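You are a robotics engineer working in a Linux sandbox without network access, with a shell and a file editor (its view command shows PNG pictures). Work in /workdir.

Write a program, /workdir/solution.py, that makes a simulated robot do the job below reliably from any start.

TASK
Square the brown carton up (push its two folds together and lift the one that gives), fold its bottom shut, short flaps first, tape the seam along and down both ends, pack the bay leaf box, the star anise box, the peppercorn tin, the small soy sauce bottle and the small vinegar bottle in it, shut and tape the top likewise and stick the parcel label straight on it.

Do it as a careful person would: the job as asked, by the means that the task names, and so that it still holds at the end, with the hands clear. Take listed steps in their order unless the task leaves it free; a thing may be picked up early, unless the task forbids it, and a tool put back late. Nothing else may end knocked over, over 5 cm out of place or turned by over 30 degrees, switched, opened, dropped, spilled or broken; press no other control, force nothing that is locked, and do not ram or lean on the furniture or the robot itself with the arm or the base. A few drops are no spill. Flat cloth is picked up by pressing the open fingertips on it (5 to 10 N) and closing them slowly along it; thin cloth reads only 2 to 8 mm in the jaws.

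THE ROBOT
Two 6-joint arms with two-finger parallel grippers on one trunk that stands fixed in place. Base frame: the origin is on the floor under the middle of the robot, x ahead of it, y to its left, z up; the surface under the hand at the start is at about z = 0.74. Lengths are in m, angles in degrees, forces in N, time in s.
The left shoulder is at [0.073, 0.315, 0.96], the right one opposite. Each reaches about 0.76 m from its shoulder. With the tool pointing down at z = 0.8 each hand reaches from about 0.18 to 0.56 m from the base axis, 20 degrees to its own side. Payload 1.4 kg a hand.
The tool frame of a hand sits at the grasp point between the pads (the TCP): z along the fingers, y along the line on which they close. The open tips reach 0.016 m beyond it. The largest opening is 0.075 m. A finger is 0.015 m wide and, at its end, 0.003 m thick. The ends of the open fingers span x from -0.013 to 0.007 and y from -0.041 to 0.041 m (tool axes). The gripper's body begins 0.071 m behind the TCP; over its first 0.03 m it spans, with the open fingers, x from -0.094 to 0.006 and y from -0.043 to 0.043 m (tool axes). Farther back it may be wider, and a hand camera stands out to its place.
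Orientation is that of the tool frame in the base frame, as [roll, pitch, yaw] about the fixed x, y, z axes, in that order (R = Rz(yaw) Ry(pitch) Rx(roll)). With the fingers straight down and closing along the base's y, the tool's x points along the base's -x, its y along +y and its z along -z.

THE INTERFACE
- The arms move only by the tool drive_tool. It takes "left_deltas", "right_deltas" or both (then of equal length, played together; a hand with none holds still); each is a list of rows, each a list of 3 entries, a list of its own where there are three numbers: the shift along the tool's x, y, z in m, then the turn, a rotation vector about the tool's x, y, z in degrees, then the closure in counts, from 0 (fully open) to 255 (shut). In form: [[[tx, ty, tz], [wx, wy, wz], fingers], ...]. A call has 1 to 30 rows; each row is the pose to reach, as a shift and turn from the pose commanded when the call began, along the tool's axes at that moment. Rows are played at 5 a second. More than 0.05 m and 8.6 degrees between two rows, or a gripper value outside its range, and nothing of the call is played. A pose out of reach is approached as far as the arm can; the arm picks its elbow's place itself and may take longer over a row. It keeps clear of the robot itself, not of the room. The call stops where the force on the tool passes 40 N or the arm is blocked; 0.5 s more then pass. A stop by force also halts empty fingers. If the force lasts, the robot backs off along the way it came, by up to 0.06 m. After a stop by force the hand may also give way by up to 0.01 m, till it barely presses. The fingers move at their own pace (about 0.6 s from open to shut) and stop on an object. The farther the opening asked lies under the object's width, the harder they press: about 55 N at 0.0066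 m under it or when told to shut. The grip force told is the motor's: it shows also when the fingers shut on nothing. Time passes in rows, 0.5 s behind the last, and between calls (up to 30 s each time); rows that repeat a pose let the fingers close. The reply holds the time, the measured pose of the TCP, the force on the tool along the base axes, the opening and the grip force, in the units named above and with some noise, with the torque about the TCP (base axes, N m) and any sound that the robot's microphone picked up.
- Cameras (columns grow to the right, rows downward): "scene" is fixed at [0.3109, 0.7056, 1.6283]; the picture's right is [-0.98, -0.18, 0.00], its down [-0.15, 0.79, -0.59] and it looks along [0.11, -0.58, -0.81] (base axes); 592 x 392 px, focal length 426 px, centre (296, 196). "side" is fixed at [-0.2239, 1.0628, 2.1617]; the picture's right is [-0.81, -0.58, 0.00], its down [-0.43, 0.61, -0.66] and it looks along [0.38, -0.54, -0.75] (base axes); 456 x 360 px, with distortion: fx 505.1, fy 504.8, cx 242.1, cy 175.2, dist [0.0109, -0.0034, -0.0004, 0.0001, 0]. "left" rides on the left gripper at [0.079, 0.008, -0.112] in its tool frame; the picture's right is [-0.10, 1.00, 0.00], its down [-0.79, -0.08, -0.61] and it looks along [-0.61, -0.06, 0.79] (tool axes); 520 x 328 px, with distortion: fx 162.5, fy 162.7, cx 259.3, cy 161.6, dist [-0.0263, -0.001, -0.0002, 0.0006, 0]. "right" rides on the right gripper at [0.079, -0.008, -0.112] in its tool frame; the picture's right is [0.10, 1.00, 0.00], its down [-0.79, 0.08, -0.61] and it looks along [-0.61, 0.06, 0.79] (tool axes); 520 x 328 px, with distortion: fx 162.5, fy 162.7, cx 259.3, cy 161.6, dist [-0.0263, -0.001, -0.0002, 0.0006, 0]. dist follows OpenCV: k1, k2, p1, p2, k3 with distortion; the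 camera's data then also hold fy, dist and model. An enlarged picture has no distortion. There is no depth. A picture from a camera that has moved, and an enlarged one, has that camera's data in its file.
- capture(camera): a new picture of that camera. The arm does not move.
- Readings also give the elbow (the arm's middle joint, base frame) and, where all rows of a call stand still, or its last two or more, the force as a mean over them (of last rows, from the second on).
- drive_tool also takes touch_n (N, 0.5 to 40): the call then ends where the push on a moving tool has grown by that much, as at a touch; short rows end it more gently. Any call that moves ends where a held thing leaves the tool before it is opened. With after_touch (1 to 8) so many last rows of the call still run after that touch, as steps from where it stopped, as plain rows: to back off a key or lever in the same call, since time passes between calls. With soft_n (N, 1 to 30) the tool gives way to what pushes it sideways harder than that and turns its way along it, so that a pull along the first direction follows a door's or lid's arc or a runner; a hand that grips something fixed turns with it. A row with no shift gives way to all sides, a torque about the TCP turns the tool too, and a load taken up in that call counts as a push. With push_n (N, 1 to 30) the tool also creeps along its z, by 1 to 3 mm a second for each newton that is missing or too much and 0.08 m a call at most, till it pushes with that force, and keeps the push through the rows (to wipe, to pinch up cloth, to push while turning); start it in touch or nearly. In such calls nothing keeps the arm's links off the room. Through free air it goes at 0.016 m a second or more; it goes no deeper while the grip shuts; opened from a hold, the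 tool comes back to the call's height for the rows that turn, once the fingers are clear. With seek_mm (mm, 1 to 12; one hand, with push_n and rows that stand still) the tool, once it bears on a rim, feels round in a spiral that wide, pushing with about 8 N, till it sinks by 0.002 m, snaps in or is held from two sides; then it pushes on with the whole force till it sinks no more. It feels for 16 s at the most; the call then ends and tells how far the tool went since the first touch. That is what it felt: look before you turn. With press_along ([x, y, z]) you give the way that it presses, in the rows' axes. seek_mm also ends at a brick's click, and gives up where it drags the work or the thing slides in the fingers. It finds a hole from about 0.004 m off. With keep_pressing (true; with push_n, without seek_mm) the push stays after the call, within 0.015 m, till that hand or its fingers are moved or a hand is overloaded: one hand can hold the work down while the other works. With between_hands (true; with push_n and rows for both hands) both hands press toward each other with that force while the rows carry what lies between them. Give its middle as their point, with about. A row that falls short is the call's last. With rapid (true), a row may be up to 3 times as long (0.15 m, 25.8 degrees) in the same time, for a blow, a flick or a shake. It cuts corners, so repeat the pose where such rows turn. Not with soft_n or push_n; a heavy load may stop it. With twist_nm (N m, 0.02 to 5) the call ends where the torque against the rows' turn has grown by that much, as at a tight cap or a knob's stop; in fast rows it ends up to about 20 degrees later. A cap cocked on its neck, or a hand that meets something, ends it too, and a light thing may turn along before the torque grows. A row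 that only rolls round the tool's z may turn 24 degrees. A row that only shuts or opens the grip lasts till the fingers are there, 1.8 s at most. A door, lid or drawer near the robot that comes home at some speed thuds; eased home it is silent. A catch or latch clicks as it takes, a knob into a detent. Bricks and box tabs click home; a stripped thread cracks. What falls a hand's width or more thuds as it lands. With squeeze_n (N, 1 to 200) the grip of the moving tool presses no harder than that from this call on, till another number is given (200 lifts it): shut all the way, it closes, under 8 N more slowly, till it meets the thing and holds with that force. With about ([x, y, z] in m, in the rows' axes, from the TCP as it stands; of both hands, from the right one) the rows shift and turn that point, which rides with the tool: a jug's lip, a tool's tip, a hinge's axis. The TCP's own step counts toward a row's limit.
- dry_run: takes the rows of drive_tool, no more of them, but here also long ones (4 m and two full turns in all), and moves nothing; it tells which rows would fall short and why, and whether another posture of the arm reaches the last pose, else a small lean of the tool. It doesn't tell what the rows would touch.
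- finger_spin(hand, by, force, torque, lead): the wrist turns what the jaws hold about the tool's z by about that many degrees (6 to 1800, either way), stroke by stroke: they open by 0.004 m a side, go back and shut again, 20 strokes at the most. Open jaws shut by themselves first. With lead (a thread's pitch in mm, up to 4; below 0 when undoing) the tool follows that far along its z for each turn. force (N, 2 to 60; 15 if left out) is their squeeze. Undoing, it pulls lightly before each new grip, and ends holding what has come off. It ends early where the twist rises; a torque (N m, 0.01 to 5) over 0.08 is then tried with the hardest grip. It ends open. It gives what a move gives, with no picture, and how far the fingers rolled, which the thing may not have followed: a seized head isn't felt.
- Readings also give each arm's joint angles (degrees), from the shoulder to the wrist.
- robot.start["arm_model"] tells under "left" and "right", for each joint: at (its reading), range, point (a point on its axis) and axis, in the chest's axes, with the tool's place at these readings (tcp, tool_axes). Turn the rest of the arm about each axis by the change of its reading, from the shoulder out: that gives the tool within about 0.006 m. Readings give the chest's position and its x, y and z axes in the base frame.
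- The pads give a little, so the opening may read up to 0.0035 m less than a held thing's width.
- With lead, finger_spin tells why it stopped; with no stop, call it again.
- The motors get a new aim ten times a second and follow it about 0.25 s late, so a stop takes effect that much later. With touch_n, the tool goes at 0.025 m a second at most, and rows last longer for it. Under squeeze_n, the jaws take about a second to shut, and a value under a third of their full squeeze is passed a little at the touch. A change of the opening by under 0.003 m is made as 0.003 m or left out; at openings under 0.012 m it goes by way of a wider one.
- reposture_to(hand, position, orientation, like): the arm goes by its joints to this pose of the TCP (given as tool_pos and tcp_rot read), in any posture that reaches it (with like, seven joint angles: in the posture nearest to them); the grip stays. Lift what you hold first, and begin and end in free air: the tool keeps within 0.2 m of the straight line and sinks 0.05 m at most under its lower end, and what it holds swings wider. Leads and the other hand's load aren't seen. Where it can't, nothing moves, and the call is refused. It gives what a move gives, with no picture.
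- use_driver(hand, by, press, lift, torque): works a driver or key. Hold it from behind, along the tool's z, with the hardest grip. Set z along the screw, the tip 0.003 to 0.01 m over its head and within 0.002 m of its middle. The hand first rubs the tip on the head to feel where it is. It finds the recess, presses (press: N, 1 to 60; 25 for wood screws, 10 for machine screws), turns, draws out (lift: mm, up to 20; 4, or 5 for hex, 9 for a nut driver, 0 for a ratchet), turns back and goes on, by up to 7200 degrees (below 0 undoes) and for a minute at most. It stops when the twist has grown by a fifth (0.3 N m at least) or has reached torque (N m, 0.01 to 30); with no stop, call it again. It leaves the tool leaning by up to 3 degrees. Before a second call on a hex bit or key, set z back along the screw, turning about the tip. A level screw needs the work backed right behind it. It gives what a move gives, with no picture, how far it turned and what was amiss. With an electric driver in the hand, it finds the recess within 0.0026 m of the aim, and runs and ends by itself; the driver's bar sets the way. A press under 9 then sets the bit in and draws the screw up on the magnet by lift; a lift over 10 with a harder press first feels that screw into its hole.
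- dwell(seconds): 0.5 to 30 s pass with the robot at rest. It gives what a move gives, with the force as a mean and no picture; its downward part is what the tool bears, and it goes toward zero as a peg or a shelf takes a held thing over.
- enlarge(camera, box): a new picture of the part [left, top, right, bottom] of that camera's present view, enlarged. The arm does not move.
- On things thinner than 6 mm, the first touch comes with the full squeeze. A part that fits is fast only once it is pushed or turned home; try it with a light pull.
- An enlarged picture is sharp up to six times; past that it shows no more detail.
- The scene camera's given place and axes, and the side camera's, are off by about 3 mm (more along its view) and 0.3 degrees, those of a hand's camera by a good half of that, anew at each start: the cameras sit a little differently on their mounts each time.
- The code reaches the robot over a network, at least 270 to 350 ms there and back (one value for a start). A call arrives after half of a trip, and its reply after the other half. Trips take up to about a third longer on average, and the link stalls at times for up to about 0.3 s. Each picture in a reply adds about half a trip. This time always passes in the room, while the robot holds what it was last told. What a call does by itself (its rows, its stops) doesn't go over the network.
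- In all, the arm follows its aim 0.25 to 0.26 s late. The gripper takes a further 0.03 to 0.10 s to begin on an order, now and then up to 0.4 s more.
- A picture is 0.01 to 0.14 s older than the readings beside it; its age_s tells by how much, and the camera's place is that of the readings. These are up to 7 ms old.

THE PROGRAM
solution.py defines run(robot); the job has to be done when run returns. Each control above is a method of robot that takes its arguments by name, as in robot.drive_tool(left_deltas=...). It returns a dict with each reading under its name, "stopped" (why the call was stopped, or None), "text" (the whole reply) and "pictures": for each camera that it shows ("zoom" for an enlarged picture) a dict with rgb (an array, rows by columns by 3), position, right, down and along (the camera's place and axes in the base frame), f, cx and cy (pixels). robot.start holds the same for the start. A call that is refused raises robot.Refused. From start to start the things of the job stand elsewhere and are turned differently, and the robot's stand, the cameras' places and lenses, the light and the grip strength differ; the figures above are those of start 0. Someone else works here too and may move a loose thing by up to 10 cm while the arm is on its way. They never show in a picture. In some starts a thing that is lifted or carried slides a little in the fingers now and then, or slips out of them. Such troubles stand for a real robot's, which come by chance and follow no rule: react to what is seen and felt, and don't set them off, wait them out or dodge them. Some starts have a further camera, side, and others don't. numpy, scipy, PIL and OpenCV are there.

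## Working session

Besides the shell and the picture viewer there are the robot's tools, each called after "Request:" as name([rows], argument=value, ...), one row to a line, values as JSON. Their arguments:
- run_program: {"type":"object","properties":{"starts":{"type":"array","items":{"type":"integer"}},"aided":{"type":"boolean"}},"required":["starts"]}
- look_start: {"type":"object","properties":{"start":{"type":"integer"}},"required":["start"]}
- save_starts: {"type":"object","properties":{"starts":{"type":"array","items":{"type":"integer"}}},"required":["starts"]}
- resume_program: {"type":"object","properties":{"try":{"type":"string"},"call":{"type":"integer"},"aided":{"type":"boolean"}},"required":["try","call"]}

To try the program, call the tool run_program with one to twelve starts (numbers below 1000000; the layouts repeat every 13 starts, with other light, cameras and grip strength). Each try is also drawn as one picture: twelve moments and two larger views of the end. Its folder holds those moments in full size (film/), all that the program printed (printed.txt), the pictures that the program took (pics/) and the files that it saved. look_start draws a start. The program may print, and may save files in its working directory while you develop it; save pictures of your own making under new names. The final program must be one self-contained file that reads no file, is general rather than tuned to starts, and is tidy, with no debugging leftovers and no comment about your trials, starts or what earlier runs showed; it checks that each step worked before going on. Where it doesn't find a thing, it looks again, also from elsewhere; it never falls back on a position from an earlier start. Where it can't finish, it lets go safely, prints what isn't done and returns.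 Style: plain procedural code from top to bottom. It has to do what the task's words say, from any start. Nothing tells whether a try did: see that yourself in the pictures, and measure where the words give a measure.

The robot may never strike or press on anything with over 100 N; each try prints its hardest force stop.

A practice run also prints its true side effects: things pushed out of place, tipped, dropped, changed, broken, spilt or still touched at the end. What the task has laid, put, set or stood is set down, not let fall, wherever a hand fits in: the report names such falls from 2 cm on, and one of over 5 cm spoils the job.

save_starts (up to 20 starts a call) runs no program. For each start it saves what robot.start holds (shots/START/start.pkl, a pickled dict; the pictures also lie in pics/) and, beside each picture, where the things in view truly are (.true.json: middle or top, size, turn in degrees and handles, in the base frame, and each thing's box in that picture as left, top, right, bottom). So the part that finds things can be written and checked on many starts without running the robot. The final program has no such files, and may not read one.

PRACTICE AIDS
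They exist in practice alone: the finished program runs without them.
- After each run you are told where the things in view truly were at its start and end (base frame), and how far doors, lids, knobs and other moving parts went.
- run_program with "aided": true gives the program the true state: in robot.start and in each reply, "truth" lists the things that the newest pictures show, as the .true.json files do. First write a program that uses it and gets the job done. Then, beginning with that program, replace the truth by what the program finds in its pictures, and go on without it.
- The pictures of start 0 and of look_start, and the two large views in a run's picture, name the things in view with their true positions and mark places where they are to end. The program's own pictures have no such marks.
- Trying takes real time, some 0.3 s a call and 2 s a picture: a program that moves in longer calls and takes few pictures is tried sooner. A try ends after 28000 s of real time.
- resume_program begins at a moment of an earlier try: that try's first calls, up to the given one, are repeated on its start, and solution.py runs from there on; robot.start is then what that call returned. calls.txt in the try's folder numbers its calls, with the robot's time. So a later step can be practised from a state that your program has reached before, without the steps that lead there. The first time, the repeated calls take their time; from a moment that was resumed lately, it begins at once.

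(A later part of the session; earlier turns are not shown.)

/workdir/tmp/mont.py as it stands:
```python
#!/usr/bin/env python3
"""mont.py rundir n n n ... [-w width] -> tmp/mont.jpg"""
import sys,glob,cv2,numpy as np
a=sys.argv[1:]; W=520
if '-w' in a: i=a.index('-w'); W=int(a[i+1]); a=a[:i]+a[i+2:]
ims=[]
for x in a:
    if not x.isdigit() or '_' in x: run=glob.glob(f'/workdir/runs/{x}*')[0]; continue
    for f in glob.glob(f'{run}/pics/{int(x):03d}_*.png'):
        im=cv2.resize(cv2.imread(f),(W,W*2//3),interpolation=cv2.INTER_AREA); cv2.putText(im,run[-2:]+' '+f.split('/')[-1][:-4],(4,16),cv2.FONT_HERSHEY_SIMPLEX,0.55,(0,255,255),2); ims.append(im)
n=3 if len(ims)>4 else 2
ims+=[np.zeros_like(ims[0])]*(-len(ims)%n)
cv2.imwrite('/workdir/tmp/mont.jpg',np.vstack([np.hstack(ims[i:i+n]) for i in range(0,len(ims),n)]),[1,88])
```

View /workdir/tmp/montE.jpg

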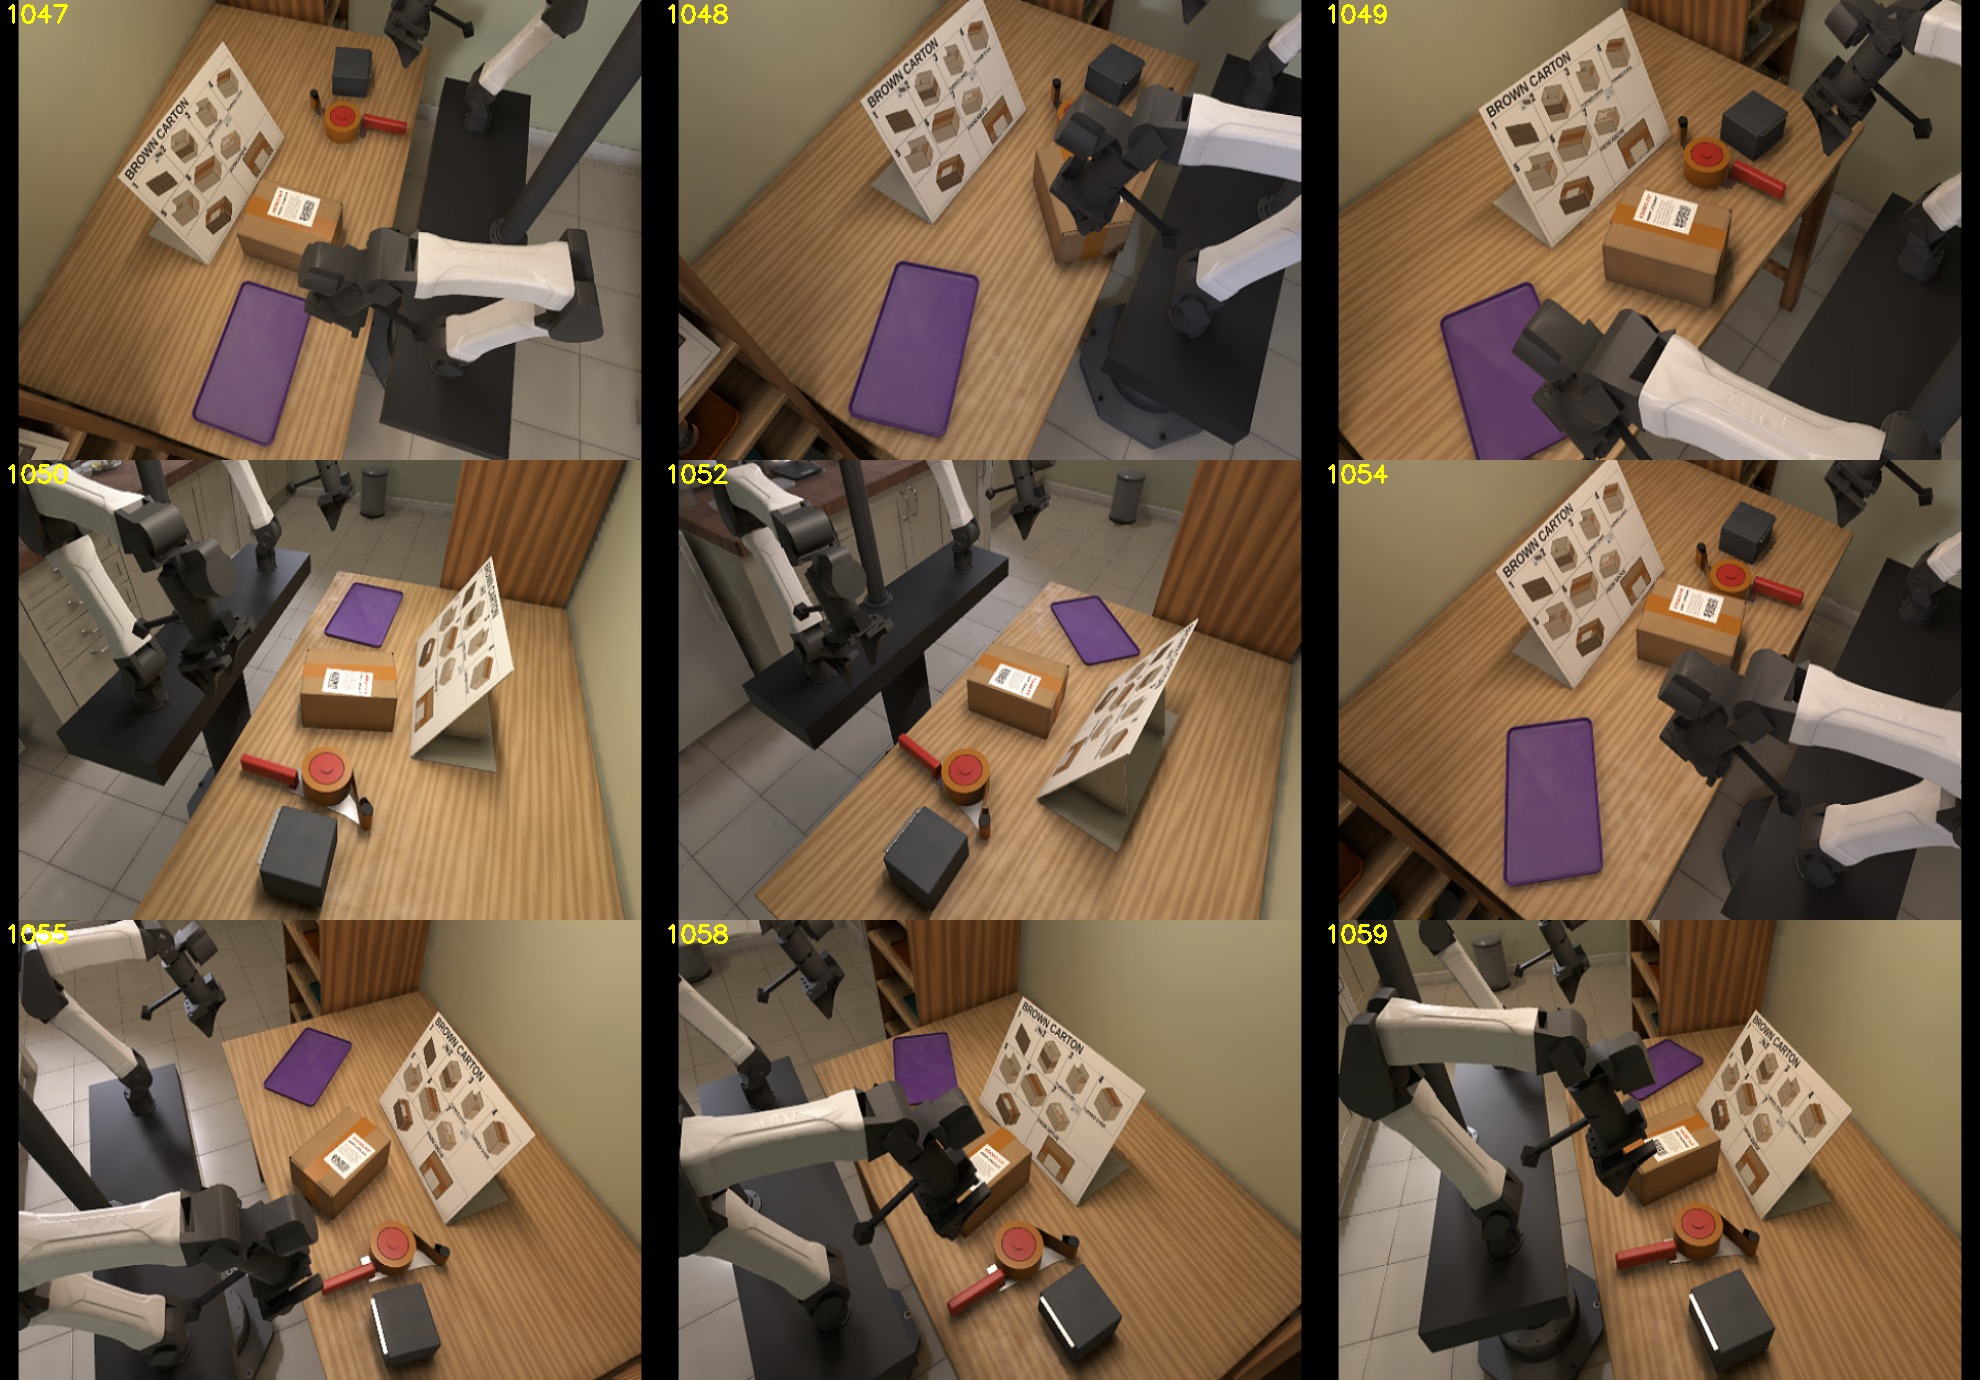

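```bash
cd /workdir; grep -n "not to be seen" solution.py; grep -n "^def " solution.py | sed -n '1,400p' | grep -n -i -E "good|pack|pick|take|feel|sound" ; ls runs/125_start1048/pics | grep png | sort -n | tail -14 | tr '\n' ' '; echo; ls runs/125_start1058/pics | grep png | sort -n | awk -F_ '$1>=765' | tr '\n' ' '; echo;  ls runs/125_start1058/pics | grep png | sort -n | awk -F_ '$1>=345 && $1<=440' | tr '\n' ' '
```

```text
1156:            raise Trouble(f"the {name} is not to be seen")
1207:    raise Trouble(f"the {name} is not to be seen")
1308:    raise Trouble("the carton is not to be seen as it should stand")
2381:        raise Trouble(f"the {name} is not to be seen")
117:1114:def find_good(name, pictures, low, high, step, any_way):
135:1337:def take_gun(choose):
146:1478:def feel_table():
162:1696:def good_places(needs, height, yaws, step, avoid=(), leftmost=0.21):
206:2207:def good_grip(name, lean, along=0.0, tilt=0.0, lower=0.0):
210:2244:def good_balls(name):
211:2249:def ways_to_take(name, grips):
213:2273:def take_good(name, grips, flaws):
214:2302:def put_good(way, anyhow=False):
215:2321:def stand_good(P, anyhow=False):
217:2351:def pack_good(name, P, grip):
218:2366:def next_good(places):
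220:2385:def pack():
221:2398:def packing_place():
236:2515:def take_label():
888_zoom.png 889_zoom.png 944_zoom.png 945_zoom.png 946_left.png 947_zoom.png 948_zoom.png 949_left.png 951_zoom.png 952_zoom.png 953_right.png 966_zoom.png 967_zoom.png 968_right.png 
767_zoom.png 768_zoom.png 769_left.png 770_right.png 774_zoom.png 775_zoom.png 776_left.png 777_right.png 803_zoom.png 804_zoom.png 805_left.png 806_right.png 808_zoom.png 809_zoom.png 810_right.png 819_zoom.png 820_zoom.png 821_zoom.png 822_zoom.png 823_left.png 824_right.png 833_zoom.png 834_zoom.png 890_zoom.png 891_zoom.png 892_left.png 893_right.png 894_zoom.png 895_zoom.png 896_left.png 897_right.png 899_zoom.png 900_zoom.png 901_right.png 915_zoom.png 916_zoom.png 917_right.png 
345_zoom.png 346_left.png 350_zoom.png 351_zoom.png 352_left.png 353_right.png 357_zoom.png 358_zoom.png 359_left.png 360_right.png 385_zoom.png 386_zoom.png 387_left.png 388_right.png 392_zoom.png 393_zoom.png 394_left.png 395_right.png 404_zoom.png 405_zoom.png 406_left.png 407_right.png 411_zoom.png 412_zoom.png 413_left.png 414_right.png 435_zoom.png 436_zoom.png 437_left.png 
```

```bash
cd /workdir; sed -n '1114,1208p;2207,2397p' solution.py; python3 tmp/mont.py 125_start1048 888 889 944 945 947 948 125_start1058 803 804 805 890 891 892 -w 620
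```

```text
def find_good(name, pictures, low, high, step, any_way):
    """The pose and the score of one of the goods, standing or lying as it last did; with any_way a round one may do either."""
    good, old, pictures = GOODS[name], S["things"].get(name), [over_table(picture) for picture in pictures]
    floor = TABLE + 0.004 * (np.abs(apply(inv(S["things"]["tray"]), [*(low + high) / 2, TABLE])[:2]) < (0.085, 0.145)).all()
    low, high = np.maximum(low, (S["edges"][0] + 0.025, -1)), np.minimum(high, (1, S["edges"][1] + TABLE_LENGTH - 0.025))

    def fit(toppled):
        yaws, z = [0] if good["round"] and not toppled else np.arange(-180, 180, 15), floor + good["size"][0 if toppled else 2] / 2
        return find(pictures, good["probes"], z, low, high, yaws, step / (1 + (len(yaws) == 1)), pose(NONE, rot(X, 90 * toppled)), None if any_way else old)

    fits = map(fit, (False, True) if any_way and good["round"] else [old is not None and old[2, 2] < 0.9])
    return max(fits, key=lambda found: sum(colour_match(picture, good["probes"], found[0][None])[0] for picture in pictures))


def search(name, pictures, near=None, within=0.13, step=0.012, any_way=False):
    """A thing's pose and whether it shows clearly; it is sought near a place if one is given."""
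    low, high = ((0.25, -0.7), (0.8, 0.75)) if near is None else (near[:2] - within, near[:2] + within)
    pictures = [without(picture, known_blocks(name, "feeder" if name == "label" else "tray")) for picture in pictures]
    if name == "carton":
        T, score = find_flat(pictures, np.maximum(low, (0.3, -0.15)), np.minimum(high, (0.66, 0.4)), S["things"].get(name))
    elif name == "board":
        T, score = find(pictures, BOARD_PROBES, TABLE + 0.005, (0.52, -0.3), (0.85, 0.25), np.arange(-18, 19, 6), 1.5 * step, BOARD)
    elif name == "gun":
        T, score = find(pictures, GUN_PROBES, GUN_LYING, low, high, np.arange(-180, 180, 12), 1.5 * step)
    elif name == "label":
        T, score = find(pictures, np.vstack([LABEL_PROBES, weighed(FEEDER_PROBES, 0.5)]), TABLE + 0.075, low, high, np.arange(-140, -39, 10), 1.3 * step)
    elif name == "tray":
        T, score = find(pictures, TRAY_PROBES, TABLE + 0.012, np.maximum(low, (0.3, 0)), high, np.arange(0, 180, 7.5), step)
    else:
        T, score = find_good(name, pictures, low, high, step, any_way)
    return T, score > 0.4


def find_all(pictures):
    things, S["edges"] = {}, table_edges(pictures)
    S["things"] = things
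    for name in ["carton", "board", "gun", "label", "tray", *sorted(GOODS, key=lambda name: "tin" in name)]:
        near = things["tray"][:3, 3] if name in GOODS else None
        T, clear = search(name, pictures, near, 0.15)
        if not clear:
            T, clear = search(name, glance(T[:3, 3], 0.3) + pictures, near, 0.2, 0.008)
        if not clear:
            raise Trouble(f"the {name} is not to be seen")
        things[name] = T
    things["feeder"] = things["label"]


def survey():
    open_cameras()
    pictures, rows = measure_arms()
    S.update(survey=([{key: picture[key] for key in ("camera", "given", "read")} for picture in pictures], rows), upper=None, lower=None)
    for hand in HANDS:
        travel(hand, rest_pose(hand), [block(pose(), [0.2, -1, 0.6], [1.2, 1, 0.85])])
    pictures += [look(camera, np.array([0.48, y, TABLE]), 0.22) for camera in S["whole"] for y in (-0.35, 0.0, 0.4)] + [look(hand) for hand in HANDS]
    find_all(pictures)


def lookout(hand, place, facing=UP):
    """A free pose from which a hand's camera sees a place well, from the side that the place faces."""
    T = forward(ARM[hand], np.random.default_rng(0).uniform([-55, -25, 50, -10, 30, -100], [55, 60, 140, 75, 150, 100], (6000, 6)))[0]
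    to = place - T[:, :3, 3] - T[:, :3, :3] @ LENS
    view = np.minimum((unit(to) * (T[:, :3, :3] @ [-0.2, 0, 0.98])).sum(1), 0.85) + np.minimum(-unit(to) @ facing, 0.65) - 2 * np.abs(np.linalg.norm(to, axis=1) - 0.27)
    few = np.argsort(-view)[:600]
    score = ease(hand, T[few], room(), other_arm(hand), width(hand), S["load"][hand], 0.06, 0.0)
    return T[few][(2 * np.minimum(score, 0.7) + view[few]).argmax()]


def look_out(hands, place):
    """Sends some hands to where they see a place well; returns where they came from."""
    stations = {hand: told(hand) for hand in reversed(list(hands))}
    for hand in hands:
        travel(hand, lookout(hand, place), room())
    return stations


def has_stayed(name, T, stations):
    """Notes a thing's new pose and tells whether it is about the old one; if so, hands that went to look return to their stations."""
    S["things"][name], stayed = T, close(S["things"][name], T, 0.02, 11)
    for hand in stations if stayed else ():
        travel(hand, stations[hand], room())
    return stayed


def look_again(name, hands=HANDS):
    """Finds a thing anew near where it was last seen, at need from elsewhere; tells whether it has stayed there."""
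    place, pictures = S["things"][name][:3, 3], []
    for k, (radius, within, step) in enumerate(((0.25 if name == "carton" else 0.2, 0.13, 0.012), (0.33, 0.13, 0.008), (0.3, 0.25, 0.009))):
        stations = look_out(hands if k == 2 else (), place)
        pictures = pictures * (k < 2) + glance(place, radius, hands)
        T, clear = search(name, pictures, place, within, step)
        if clear:
            S["last seen in"] = pictures
            return has_stayed(name, T, stations)
    raise Trouble(f"the {name} is not to be seen")

def good_grip(name, lean, along=0.0, tilt=0.0, lower=0.0):
    """The tool's pose in the frame of one of the goods, closing across it and leaning toward its -y."""
    return tip_at([0, along, HOLDS[name][0] - lower - GOODS[name]["size"][2] / 2], rot(Y, tilt) @ leaning(-90, lean), PAD)


def girth(name, grip):
    """How wide one of the goods is where a grip takes it; a bottle's cap is narrower than its body."""
    return 0.025 if apply(grip, PAD)[2] > 0.025 else GOODS[name]["size"][0]


def slots():
    """For each of the goods its pose in the carton as it is let go, and the grip that gets it there.

    All keep out of the left end, which the short flap there swings through."""
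    def by_reach(*names):
        return sorted(names, key=lambda name: np.linalg.norm((S["things"][name][:3, 3] - ARM["left"]["point"][0])[:2]) if name in S["things"] else 0)

    (lower, upper), (near, far), places = by_reach(*list(GOODS)[:2]), by_reach(*list(GOODS)[3:]), {}
    for name, x, y, z, tilt, lean in (("peppercorn tin", -0.04, -0.072, 0, 17, 43), (near, 0.025, 0.016, -CARD, -4, -7), (lower, 0.031, None, 0, -14, 40),
                                      (far, -0.03, 0.008, -CARD, 6, -4), (upper, 0.029, None, GOODS[lower]["size"][2], -12, 40)):
        size = GOODS[name]["size"]
        middle = y or max(-0.067, size[1] / 2 + 0.009 - HALF[1])
        P = pose([x, middle, FLOOR + z + size[0] / 2 * sin(abs(tilt))], rot(Y, tilt)) @ pose(size[2] / 2 * UP)
        places[name] = P, good_grip(name, lean, 0 if y else -0.067 - middle)
    return places


def entry(P, grip):
    """Poses of the tool from over the flaps down to a slot.

    A steep hand leans more while it is high up, where the wrist would be at its end, and keeps its bottle off the boxes till it is nearly down."""
    T, rise = P @ grip, ON_FLAPS + 0.025 - P[2, 3] + np.linalg.norm(grip[:3, 3]) / 2 + 0.02
    more = max(0, 24 + math.degrees(math.asin(grip[1, 2])))
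    return [tip_at(apply(T, PAD) + [0, 0.01 * (more > 0 and height > 0.02), height], rot(X, -more * ramp(height, 0.07, rise)) @ T[:3, :3], PAD)
            for height in (rise, 0.75 * rise, 0.5 * rise, 0.25 * rise, 0.012, 0.003, 0)]


def good_balls(name):
    x, y, z = GOODS[name]["size"] / 2
    return np.array([[0, b * (y - x), c * max(z - x, 0), 1.15 * x] for b in (-1, 1) for c in (-1, 1)])


def ways_to_take(name, grips):
    """The frames that one of the goods can be given where it stands, each with each of the grips, and the room that the hand has for them."""
    T = S["things"][name]
    frames = np.repeat(T @ pose(NONE, rot(UP, np.arange(0.0, 360, 10 if GOODS[name]["round"] else 180))), len(grips), 0)
    grips = np.tile(grips, (len(frames) // len(grips), 1, 1))
    blocks = room(name, "tray")
    score = np.min([ease("left", moved(frames @ grips, above * UP), blocks, (), girth(name, grips[0]) + 0.02) for above in (0, 0.04, 0.09)], 0)
    return frames, grips, np.minimum(score, 20 * (0.38 - np.abs((frames @ grips)[:, 2, 1])))


def any_grips(name):
    """Grips for moving one of the goods, and their flaws.

    A bottle is taken by its body where there is room; what has toppled is taken at a slant, or else from above."""
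    shifts = [0] if GOODS[name]["round"] else (-0.012, 0, 0.012)
    standing = [(range(-10, 56, 5), lower) for lower in (0.04 * ("bottle" in name), 0)]
    toppled = [(leans, HOLDS[name][0] - 0.031) for leans in ((-45, -40, 40, 45, 50), (-105, -90, -75, 75, 90, 105))]
    for leans, lower in standing if S["things"][name][2, 2] > 0.9 else toppled:
        grips = np.array([good_grip(name, lean, along, tilt, lower) for lean in leans for along in shifts for tilt in (0, -14, 14)])
        if ways_to_take(name, grips)[2].max() > 0.4:
            break
    return grips, 1.2 * np.abs(grips[:, 2, 1])


def take_good(name, grips, flaws):
    """Grips one of the goods with the best of some grips and lifts it; tells whether it was still in its place for that."""
    frames, grips, score = ways_to_take(name, grips)
    k = (np.minimum(score, 0.75) + 0.1 * score - np.resize(flaws, len(score))).argmax()
    if score[k] < -0.3:
        raise Trouble(f"the {name} is out of reach")
    grip, spin, wide, higher = grips[k], inv(S["things"][name]) @ frames[k], girth(name, grips[k]), 0.0
    travel("left", moved(frames[k] @ grip, 0.085 * UP), room(), WIDE)
    for _ in range(4):
        if not look_again(name, ["left"]):
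            return False
        T = S["things"][name] @ spin @ pose(higher * UP) @ grip
        S["opening"]["left"] = min(wide + 0.024, WIDE)
        go("left", moved(T, 0.035 * UP), step=0.015)
        settle("left", moved(T, 0.035 * UP))
        go("left", moved(told("left"), -0.035 * UP), step=0.01)
        settle("left", T, 3)
        jaws("left", 0.0, squeeze_n=HOLDS[name][1])
        if -0.008 < width("left") - wide < (0.0035 if wide < 0.03 else 0.008):
            S["things"][name] = S["things"][name] @ spin
            hold("left", name, grip, good_balls(name))
            go("left", moved(T, 0.01 * UP), moved(T, 0.1 * UP), step=0.02)
            return True
        higher += 0.004 * np.sign(width("left") - wide)
        jaws("left", min(wide + 0.024, WIDE))
        go("left", moved(T, 0.085 * UP), step=0.02)
    raise Trouble(f"the {name} could not be gripped")


def put_good(way, anyhow=False):
    """Takes what the left hand holds down a way of tool poses, lets it go and comes back.

    What has slid in the fingers comes to bear too early; with anyhow it is let go there, once the hand has stopped pressing."""
    name = S["held"]["left"]["name"]
    for T in way[:1] + way[:-1]:
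        miss = servo({"left": effort(T)}, 0.015)["left"]
    miss = servo({"left": effort(way[-1], -1.5 * UP, free=UP)})["left"]
    if miss[2] > 0.016:
        if not anyhow:
            raise Trouble(f"the {name} does not go down to its place")
        way, S["trim"]["left"] = [moved(T, miss[2] * UP) for T in way], NONE
        servo({"left": effort(way[-1], -1.5 * UP, free=UP)})
    jaws("left", width("left") + 0.01)
    empty("left")
    for T in way[-3::-1]:
        servo({"left": effort(T)}, 0.02)


def stand_good(P, anyhow=False):
    """Stands what the left hand holds at P, on the table or the tray."""
    name, grip = S["held"]["left"]["name"], S["held"]["left"]["grip"]
    way = [moved(P @ grip, height * UP) for height in (0.09, 0.04, 0.012, 0.003, 0)]
    travel("left", way[0], room())
    S["things"][name] = pose(P[:3, 3]) if GOODS[name]["round"] and P[2, 2] > 0.9 else P
    put_good(way, anyhow)


def staging_place(name, next_grip):
    """A free place on the table, if possible well off its edge, where the left hand can put down what it holds and take it with the next grip.

    What has toppled and is held from above stays lying, turned so that it can be taken at a slant."""
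    size, held, blocks = GOODS[name]["size"], S["held"]["left"], room()
    lying = abs(held["grip"][2, 2]) < 0.4
    P = flat_poses(lattice((S["edges"][0] + 0.06, -0.1), (0.58, S["edges"][1] + TABLE_LENGTH - 0.07), 0.025, np.arange(0, 360, 15)), TABLE + size[0 if lying else 2] / 2).reshape(-1, 24, 4, 4)
    clear = (gaps(P[:, 0, :3, 3], blocks[1:]) - size.max() / 2) / 0.03
    P, clear = P[clear > 0.3] @ pose(NONE, held["place"][:3, :3] if lying else np.eye(3)), clear[clear > 0.3, None]

    def room_with(grip):
        return np.min([ease("left", moved(P @ grip, above * UP).reshape(-1, 4, 4), blocks, (), WIDE) for above in (0, 0.1)], 0).reshape(-1, 24)

    if lying:
        then = np.max([room_with(placed(0, 0, 0, spin) @ good_grip(name, lean)) for spin in (0, 180) for lean in (-45, 45)], 0)
    else:
        then = room_with(next_grip).max(1, keepdims=True) if GOODS[name]["round"] else room_with(next_grip)
    score = np.minimum(np.minimum(room_with(held["grip"]), clear), np.maximum(then, 0.15))
    return P.reshape(-1, 4, 4)[(score + np.minimum(P[..., 0, 3] - S["edges"][0], 0.2)).argmax()]


def pack_good(name, P, grip):
    """Takes one of the goods to its slot, at need by way of a free place; leaves it if it is not where it was last seen."""
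    if ways_to_take(name, grip[None])[2].max() < 0.45:
        if not take_good(name, *any_grips(name)):
            return
        stand_good(staging_place(name, grip))
    if ways_to_take(name, grip[None])[2].max() < 0.1 or not take_good(name, grip[None], [0]):
        return
    for _ in range(4):
        travel("left", S["things"]["carton"] @ entry(P, grip)[0], room())
        if find_carton(["left"]):
            break
    put_good([S["things"]["carton"] @ T for T in entry(P, grip)])


def next_good(places):
    """Of the goods still to be packed, the one that is freest to take; the upper box waits for the lower."""
    lowest_box = min(GOODS, key=lambda name: places[name][0][2, 3] if name in places and not GOODS[name]["round"] else 9)
    ready = [name for name in places if GOODS[name]["round"] or name == lowest_box]
    scores = [max(min(ways_to_take(name, places[name][1][None])[2].max(), 0.7), min(ways_to_take(name, any_grips(name)[0])[2].max(), 0.7) - 0.25) for name in ready]
    return ready[np.argmax(scores)]


def find_lost(name):
    """Looks from two sides for one of the goods that may have fallen over."""
    place = S["things"][name][:3, 3]
    pictures = glance(place, 0.3, ["left"])
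    look_out(["left"], place)
    T, clear = search(name, pictures + [look("left")], place, 0.2, 0.012, any_way=True)
    if not clear:
        raise Trouble(f"the {name} is not to be seen")
    S["things"][name] = T


def pack():
    rest("right")
    if S.get("last good") in S["things"]:
        find_lost(S["last good"])
    for _ in range(16):
        places = {name: place for name, place in S["slots"].items() if name in S["things"]}
        if not places:
            return rest("left")
        name = S["last good"] = next_good(places)
        pack_good(name, *places[name])
    raise Trouble("the goods are not where they seem to be")
```

View /workdir/tmp/mont.jpg

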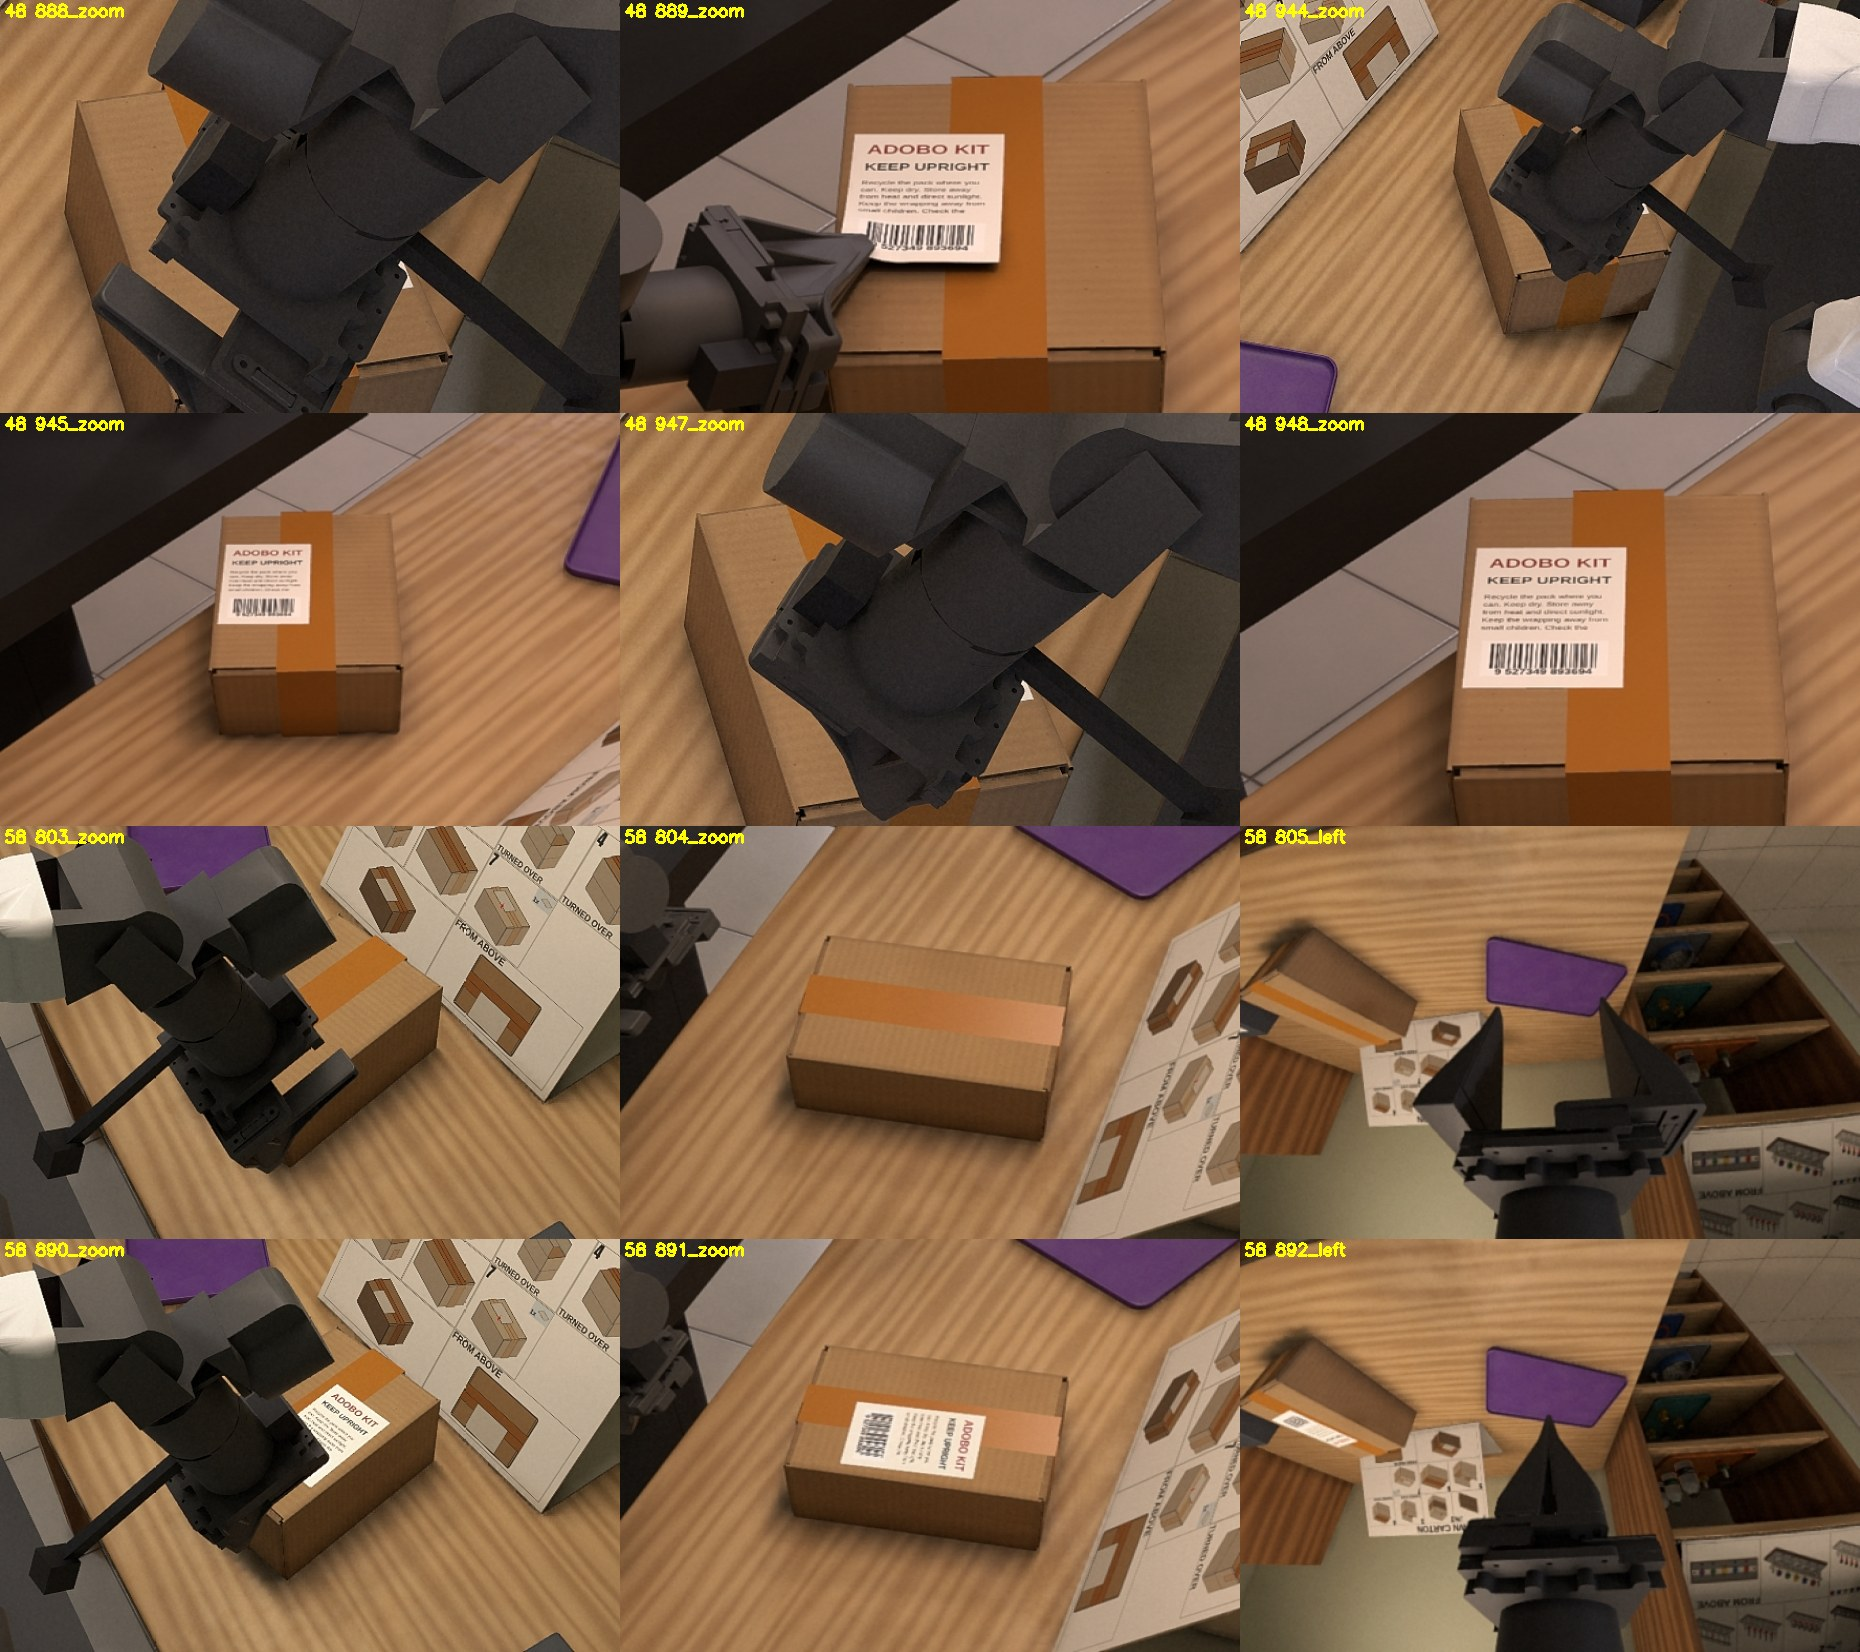

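```bash
cd /workdir; for s in 1048 1050 1058; do echo $s: $(ls runs/125_start$s/pics | grep png | sort -n | awk -F_ '$1>=375 && $1<=470' | tr '\n' ' '); done; python3 - <<'E'
import glob,cv2,numpy as np
def L(s,n,box=None):
    f=glob.glob(f'/workdir/runs/125_start{s}/pics/{n}_*.png')[0]; im=cv2.imread(f); h,w=im.shape[:2]
    if box: im=im[int(box[1]*h):int(box[3]*h),int(box[0]*w):int(box[2]*w)]
    im=cv2.resize(im,(495,360),interpolation=cv2.INTER_CUBIC).astype(np.float32)/255
    im=((im/np.percentile(im,99)).clip(0,1)**0.7*255).astype(np.uint8)
    cv2.putText(im,f'{s} '+f.split('/')[-1][:-4],(4,18),0,0.6,(0,255,255),2); return im
def after(s,lo,k):
    fs=sorted(int(f.split('/')[-1].split('_')[0]) for f in glob.glob(f'/workdir/runs/125_start{s}/pics/*.png') if 'right' not in f)
    return [n for n in fs if n>=lo][:k]
cells=[L(1058,890,(.25,.45,.65,.9)),L(1058,774),L(1058,776),L(1058,915)]
for s,lo in ((1058,385),(1048,385),(1050,380)):
    cells+=[L(s,n) for n in after(s,lo,4)]
cv2.imwrite('/workdir/tmp/montG.jpg',np.vstack([np.hstack(cells[i:i+4]) for i in range(0,16,4)]),[1,90])
E
```

```text
1048: 392_zoom.png 393_zoom.png 394_left.png 395_right.png 399_zoom.png 400_zoom.png 401_left.png 402_right.png 413_zoom.png 414_zoom.png 415_left.png 416_right.png 421_zoom.png 422_zoom.png 423_left.png 424_right.png 445_zoom.png 446_zoom.png 447_left.png 458_zoom.png 459_zoom.png 460_right.png
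1050: 387_zoom.png 388_zoom.png 389_left.png 390_right.png 395_zoom.png 396_zoom.png 397_left.png 398_right.png 406_zoom.png 407_zoom.png 408_left.png 409_right.png 413_zoom.png 414_zoom.png 415_left.png 416_right.png 433_zoom.png 434_zoom.png 435_left.png 444_zoom.png 445_zoom.png 446_right.png 462_zoom.png 463_zoom.png 464_left.png
1058: 385_zoom.png 386_zoom.png 387_left.png 388_right.png 392_zoom.png 393_zoom.png 394_left.png 395_right.png 404_zoom.png 405_zoom.png 406_left.png 407_right.png 411_zoom.png 412_zoom.png 413_left.png 414_right.png 435_zoom.png 436_zoom.png 437_left.png 444_zoom.png 445_zoom.png 446_right.png 464_zoom.png 465_zoom.png 466_left.png
```

View /workdir/tmp/montG.jpg

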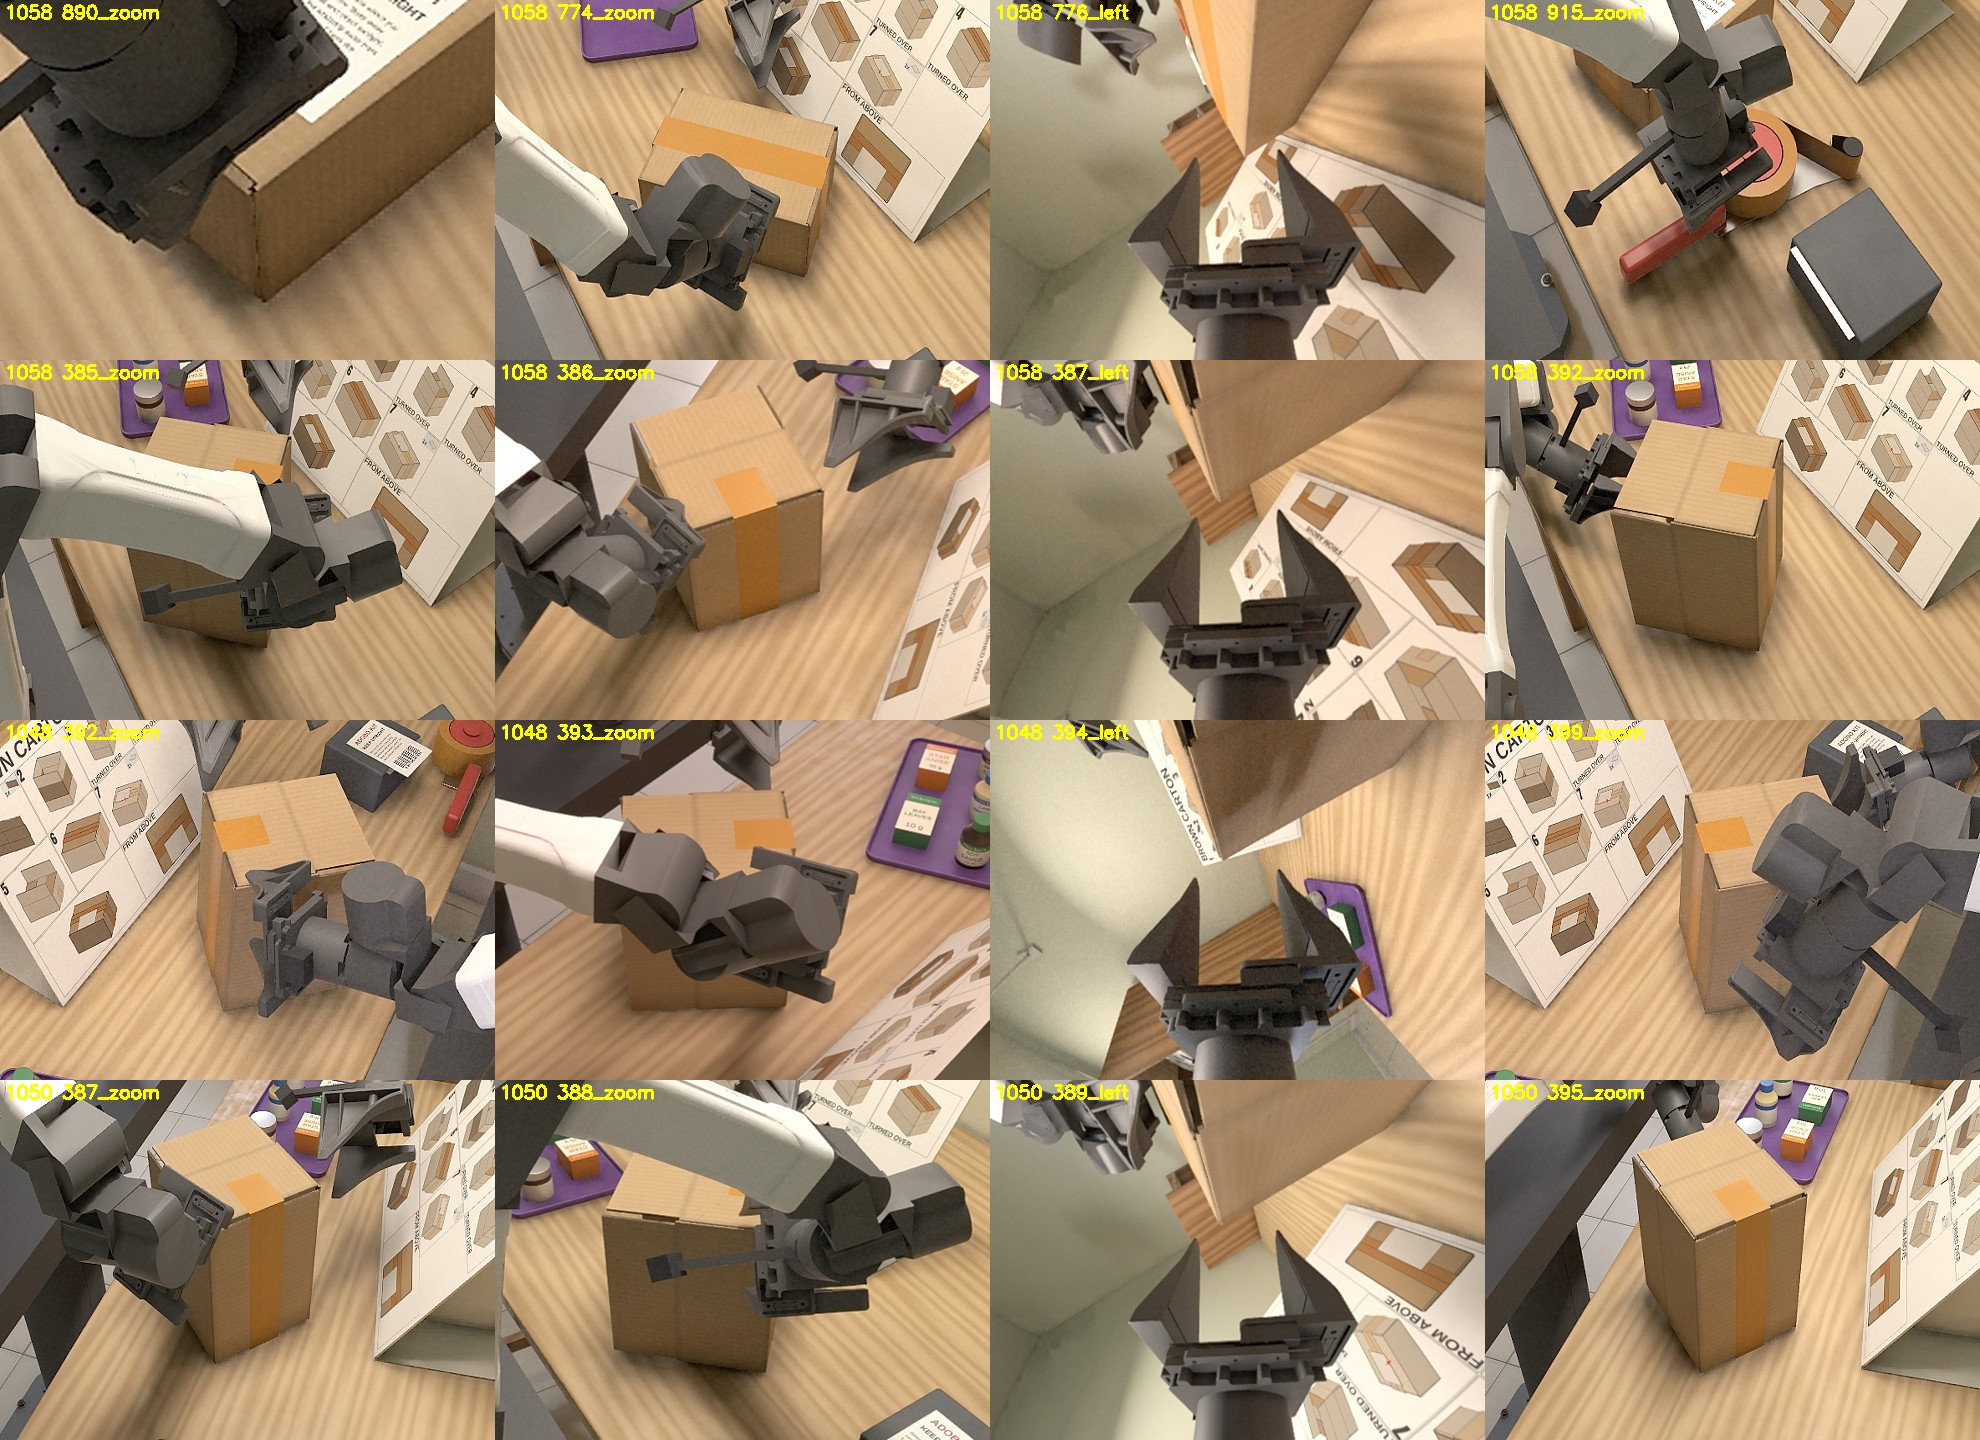

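```bash
cd /workdir; python3 - <<'E'
import glob,cv2,numpy as np
def L(f,box=None):
    im=cv2.imread(f); h,w=im.shape[:2]
    if box: im=im[int(box[1]*h):int(box[3]*h),int(box[0]*w):int(box[2]*w)]
    im=cv2.resize(im,(600,440),interpolation=cv2.INTER_CUBIC).astype(np.float32)/255
    im=((im/np.percentile(im,99)).clip(0,1)**0.6*255).astype(np.uint8)
    cv2.putText(im,f.split('/')[-1][:-4],(4,18),0,0.6,(0,255,255),2); return im
d='/workdir/runs/125_start1058/pics/'
c=[L(d+'915_zoom.png',(.1,0,.5,.42))]+[L(d+n+'.png') for n in ('806_right','810_right','893_right','901_right','917_right')]
cv2.imwrite('/workdir/tmp/montG.jpg',np.vstack([np.hstack(c[:3]),np.hstack(c[3:])]),[1,90])
E
cmp solution.py runs/125_start1058/solution.py && echo "same file as tried"; python3 -m py_compile solution.py && echo compiles; grep -n -E "truth|open\(|imread|imwrite|pickle|np\.load|#dbg|start ?[0-9]" solution.py; grep -n -E "^(import|from) " solution.py; for s in 1047 1048 1049 1050 1052 1054 1055 1058 1059; do echo "$s: $(tr '\n' '|' < runs/125_start$s/printed.txt)"; done
```

```text
same file as tried
compiles
2:import contextlib
3:import itertools
4:import math
5:import re
7:import cv2
8:import numpy as np
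9:from scipy.spatial.transform import Rotation as Rot
1047: Could not pack the goods: the peppercorn tin is not to be seen.|The carton is packed, taped and labelled.|
1048: The carton is packed, taped and labelled.|
1049: The carton is packed, taped and labelled.|
1050: The carton is packed, taped and labelled.|
1052: The carton is packed, taped and labelled.|
1054: The carton is packed, taped and labelled.|
1055: The carton is packed, taped and labelled.|
1058: The carton is packed, taped and labelled.|
1059: The carton is packed, taped and labelled.|
```

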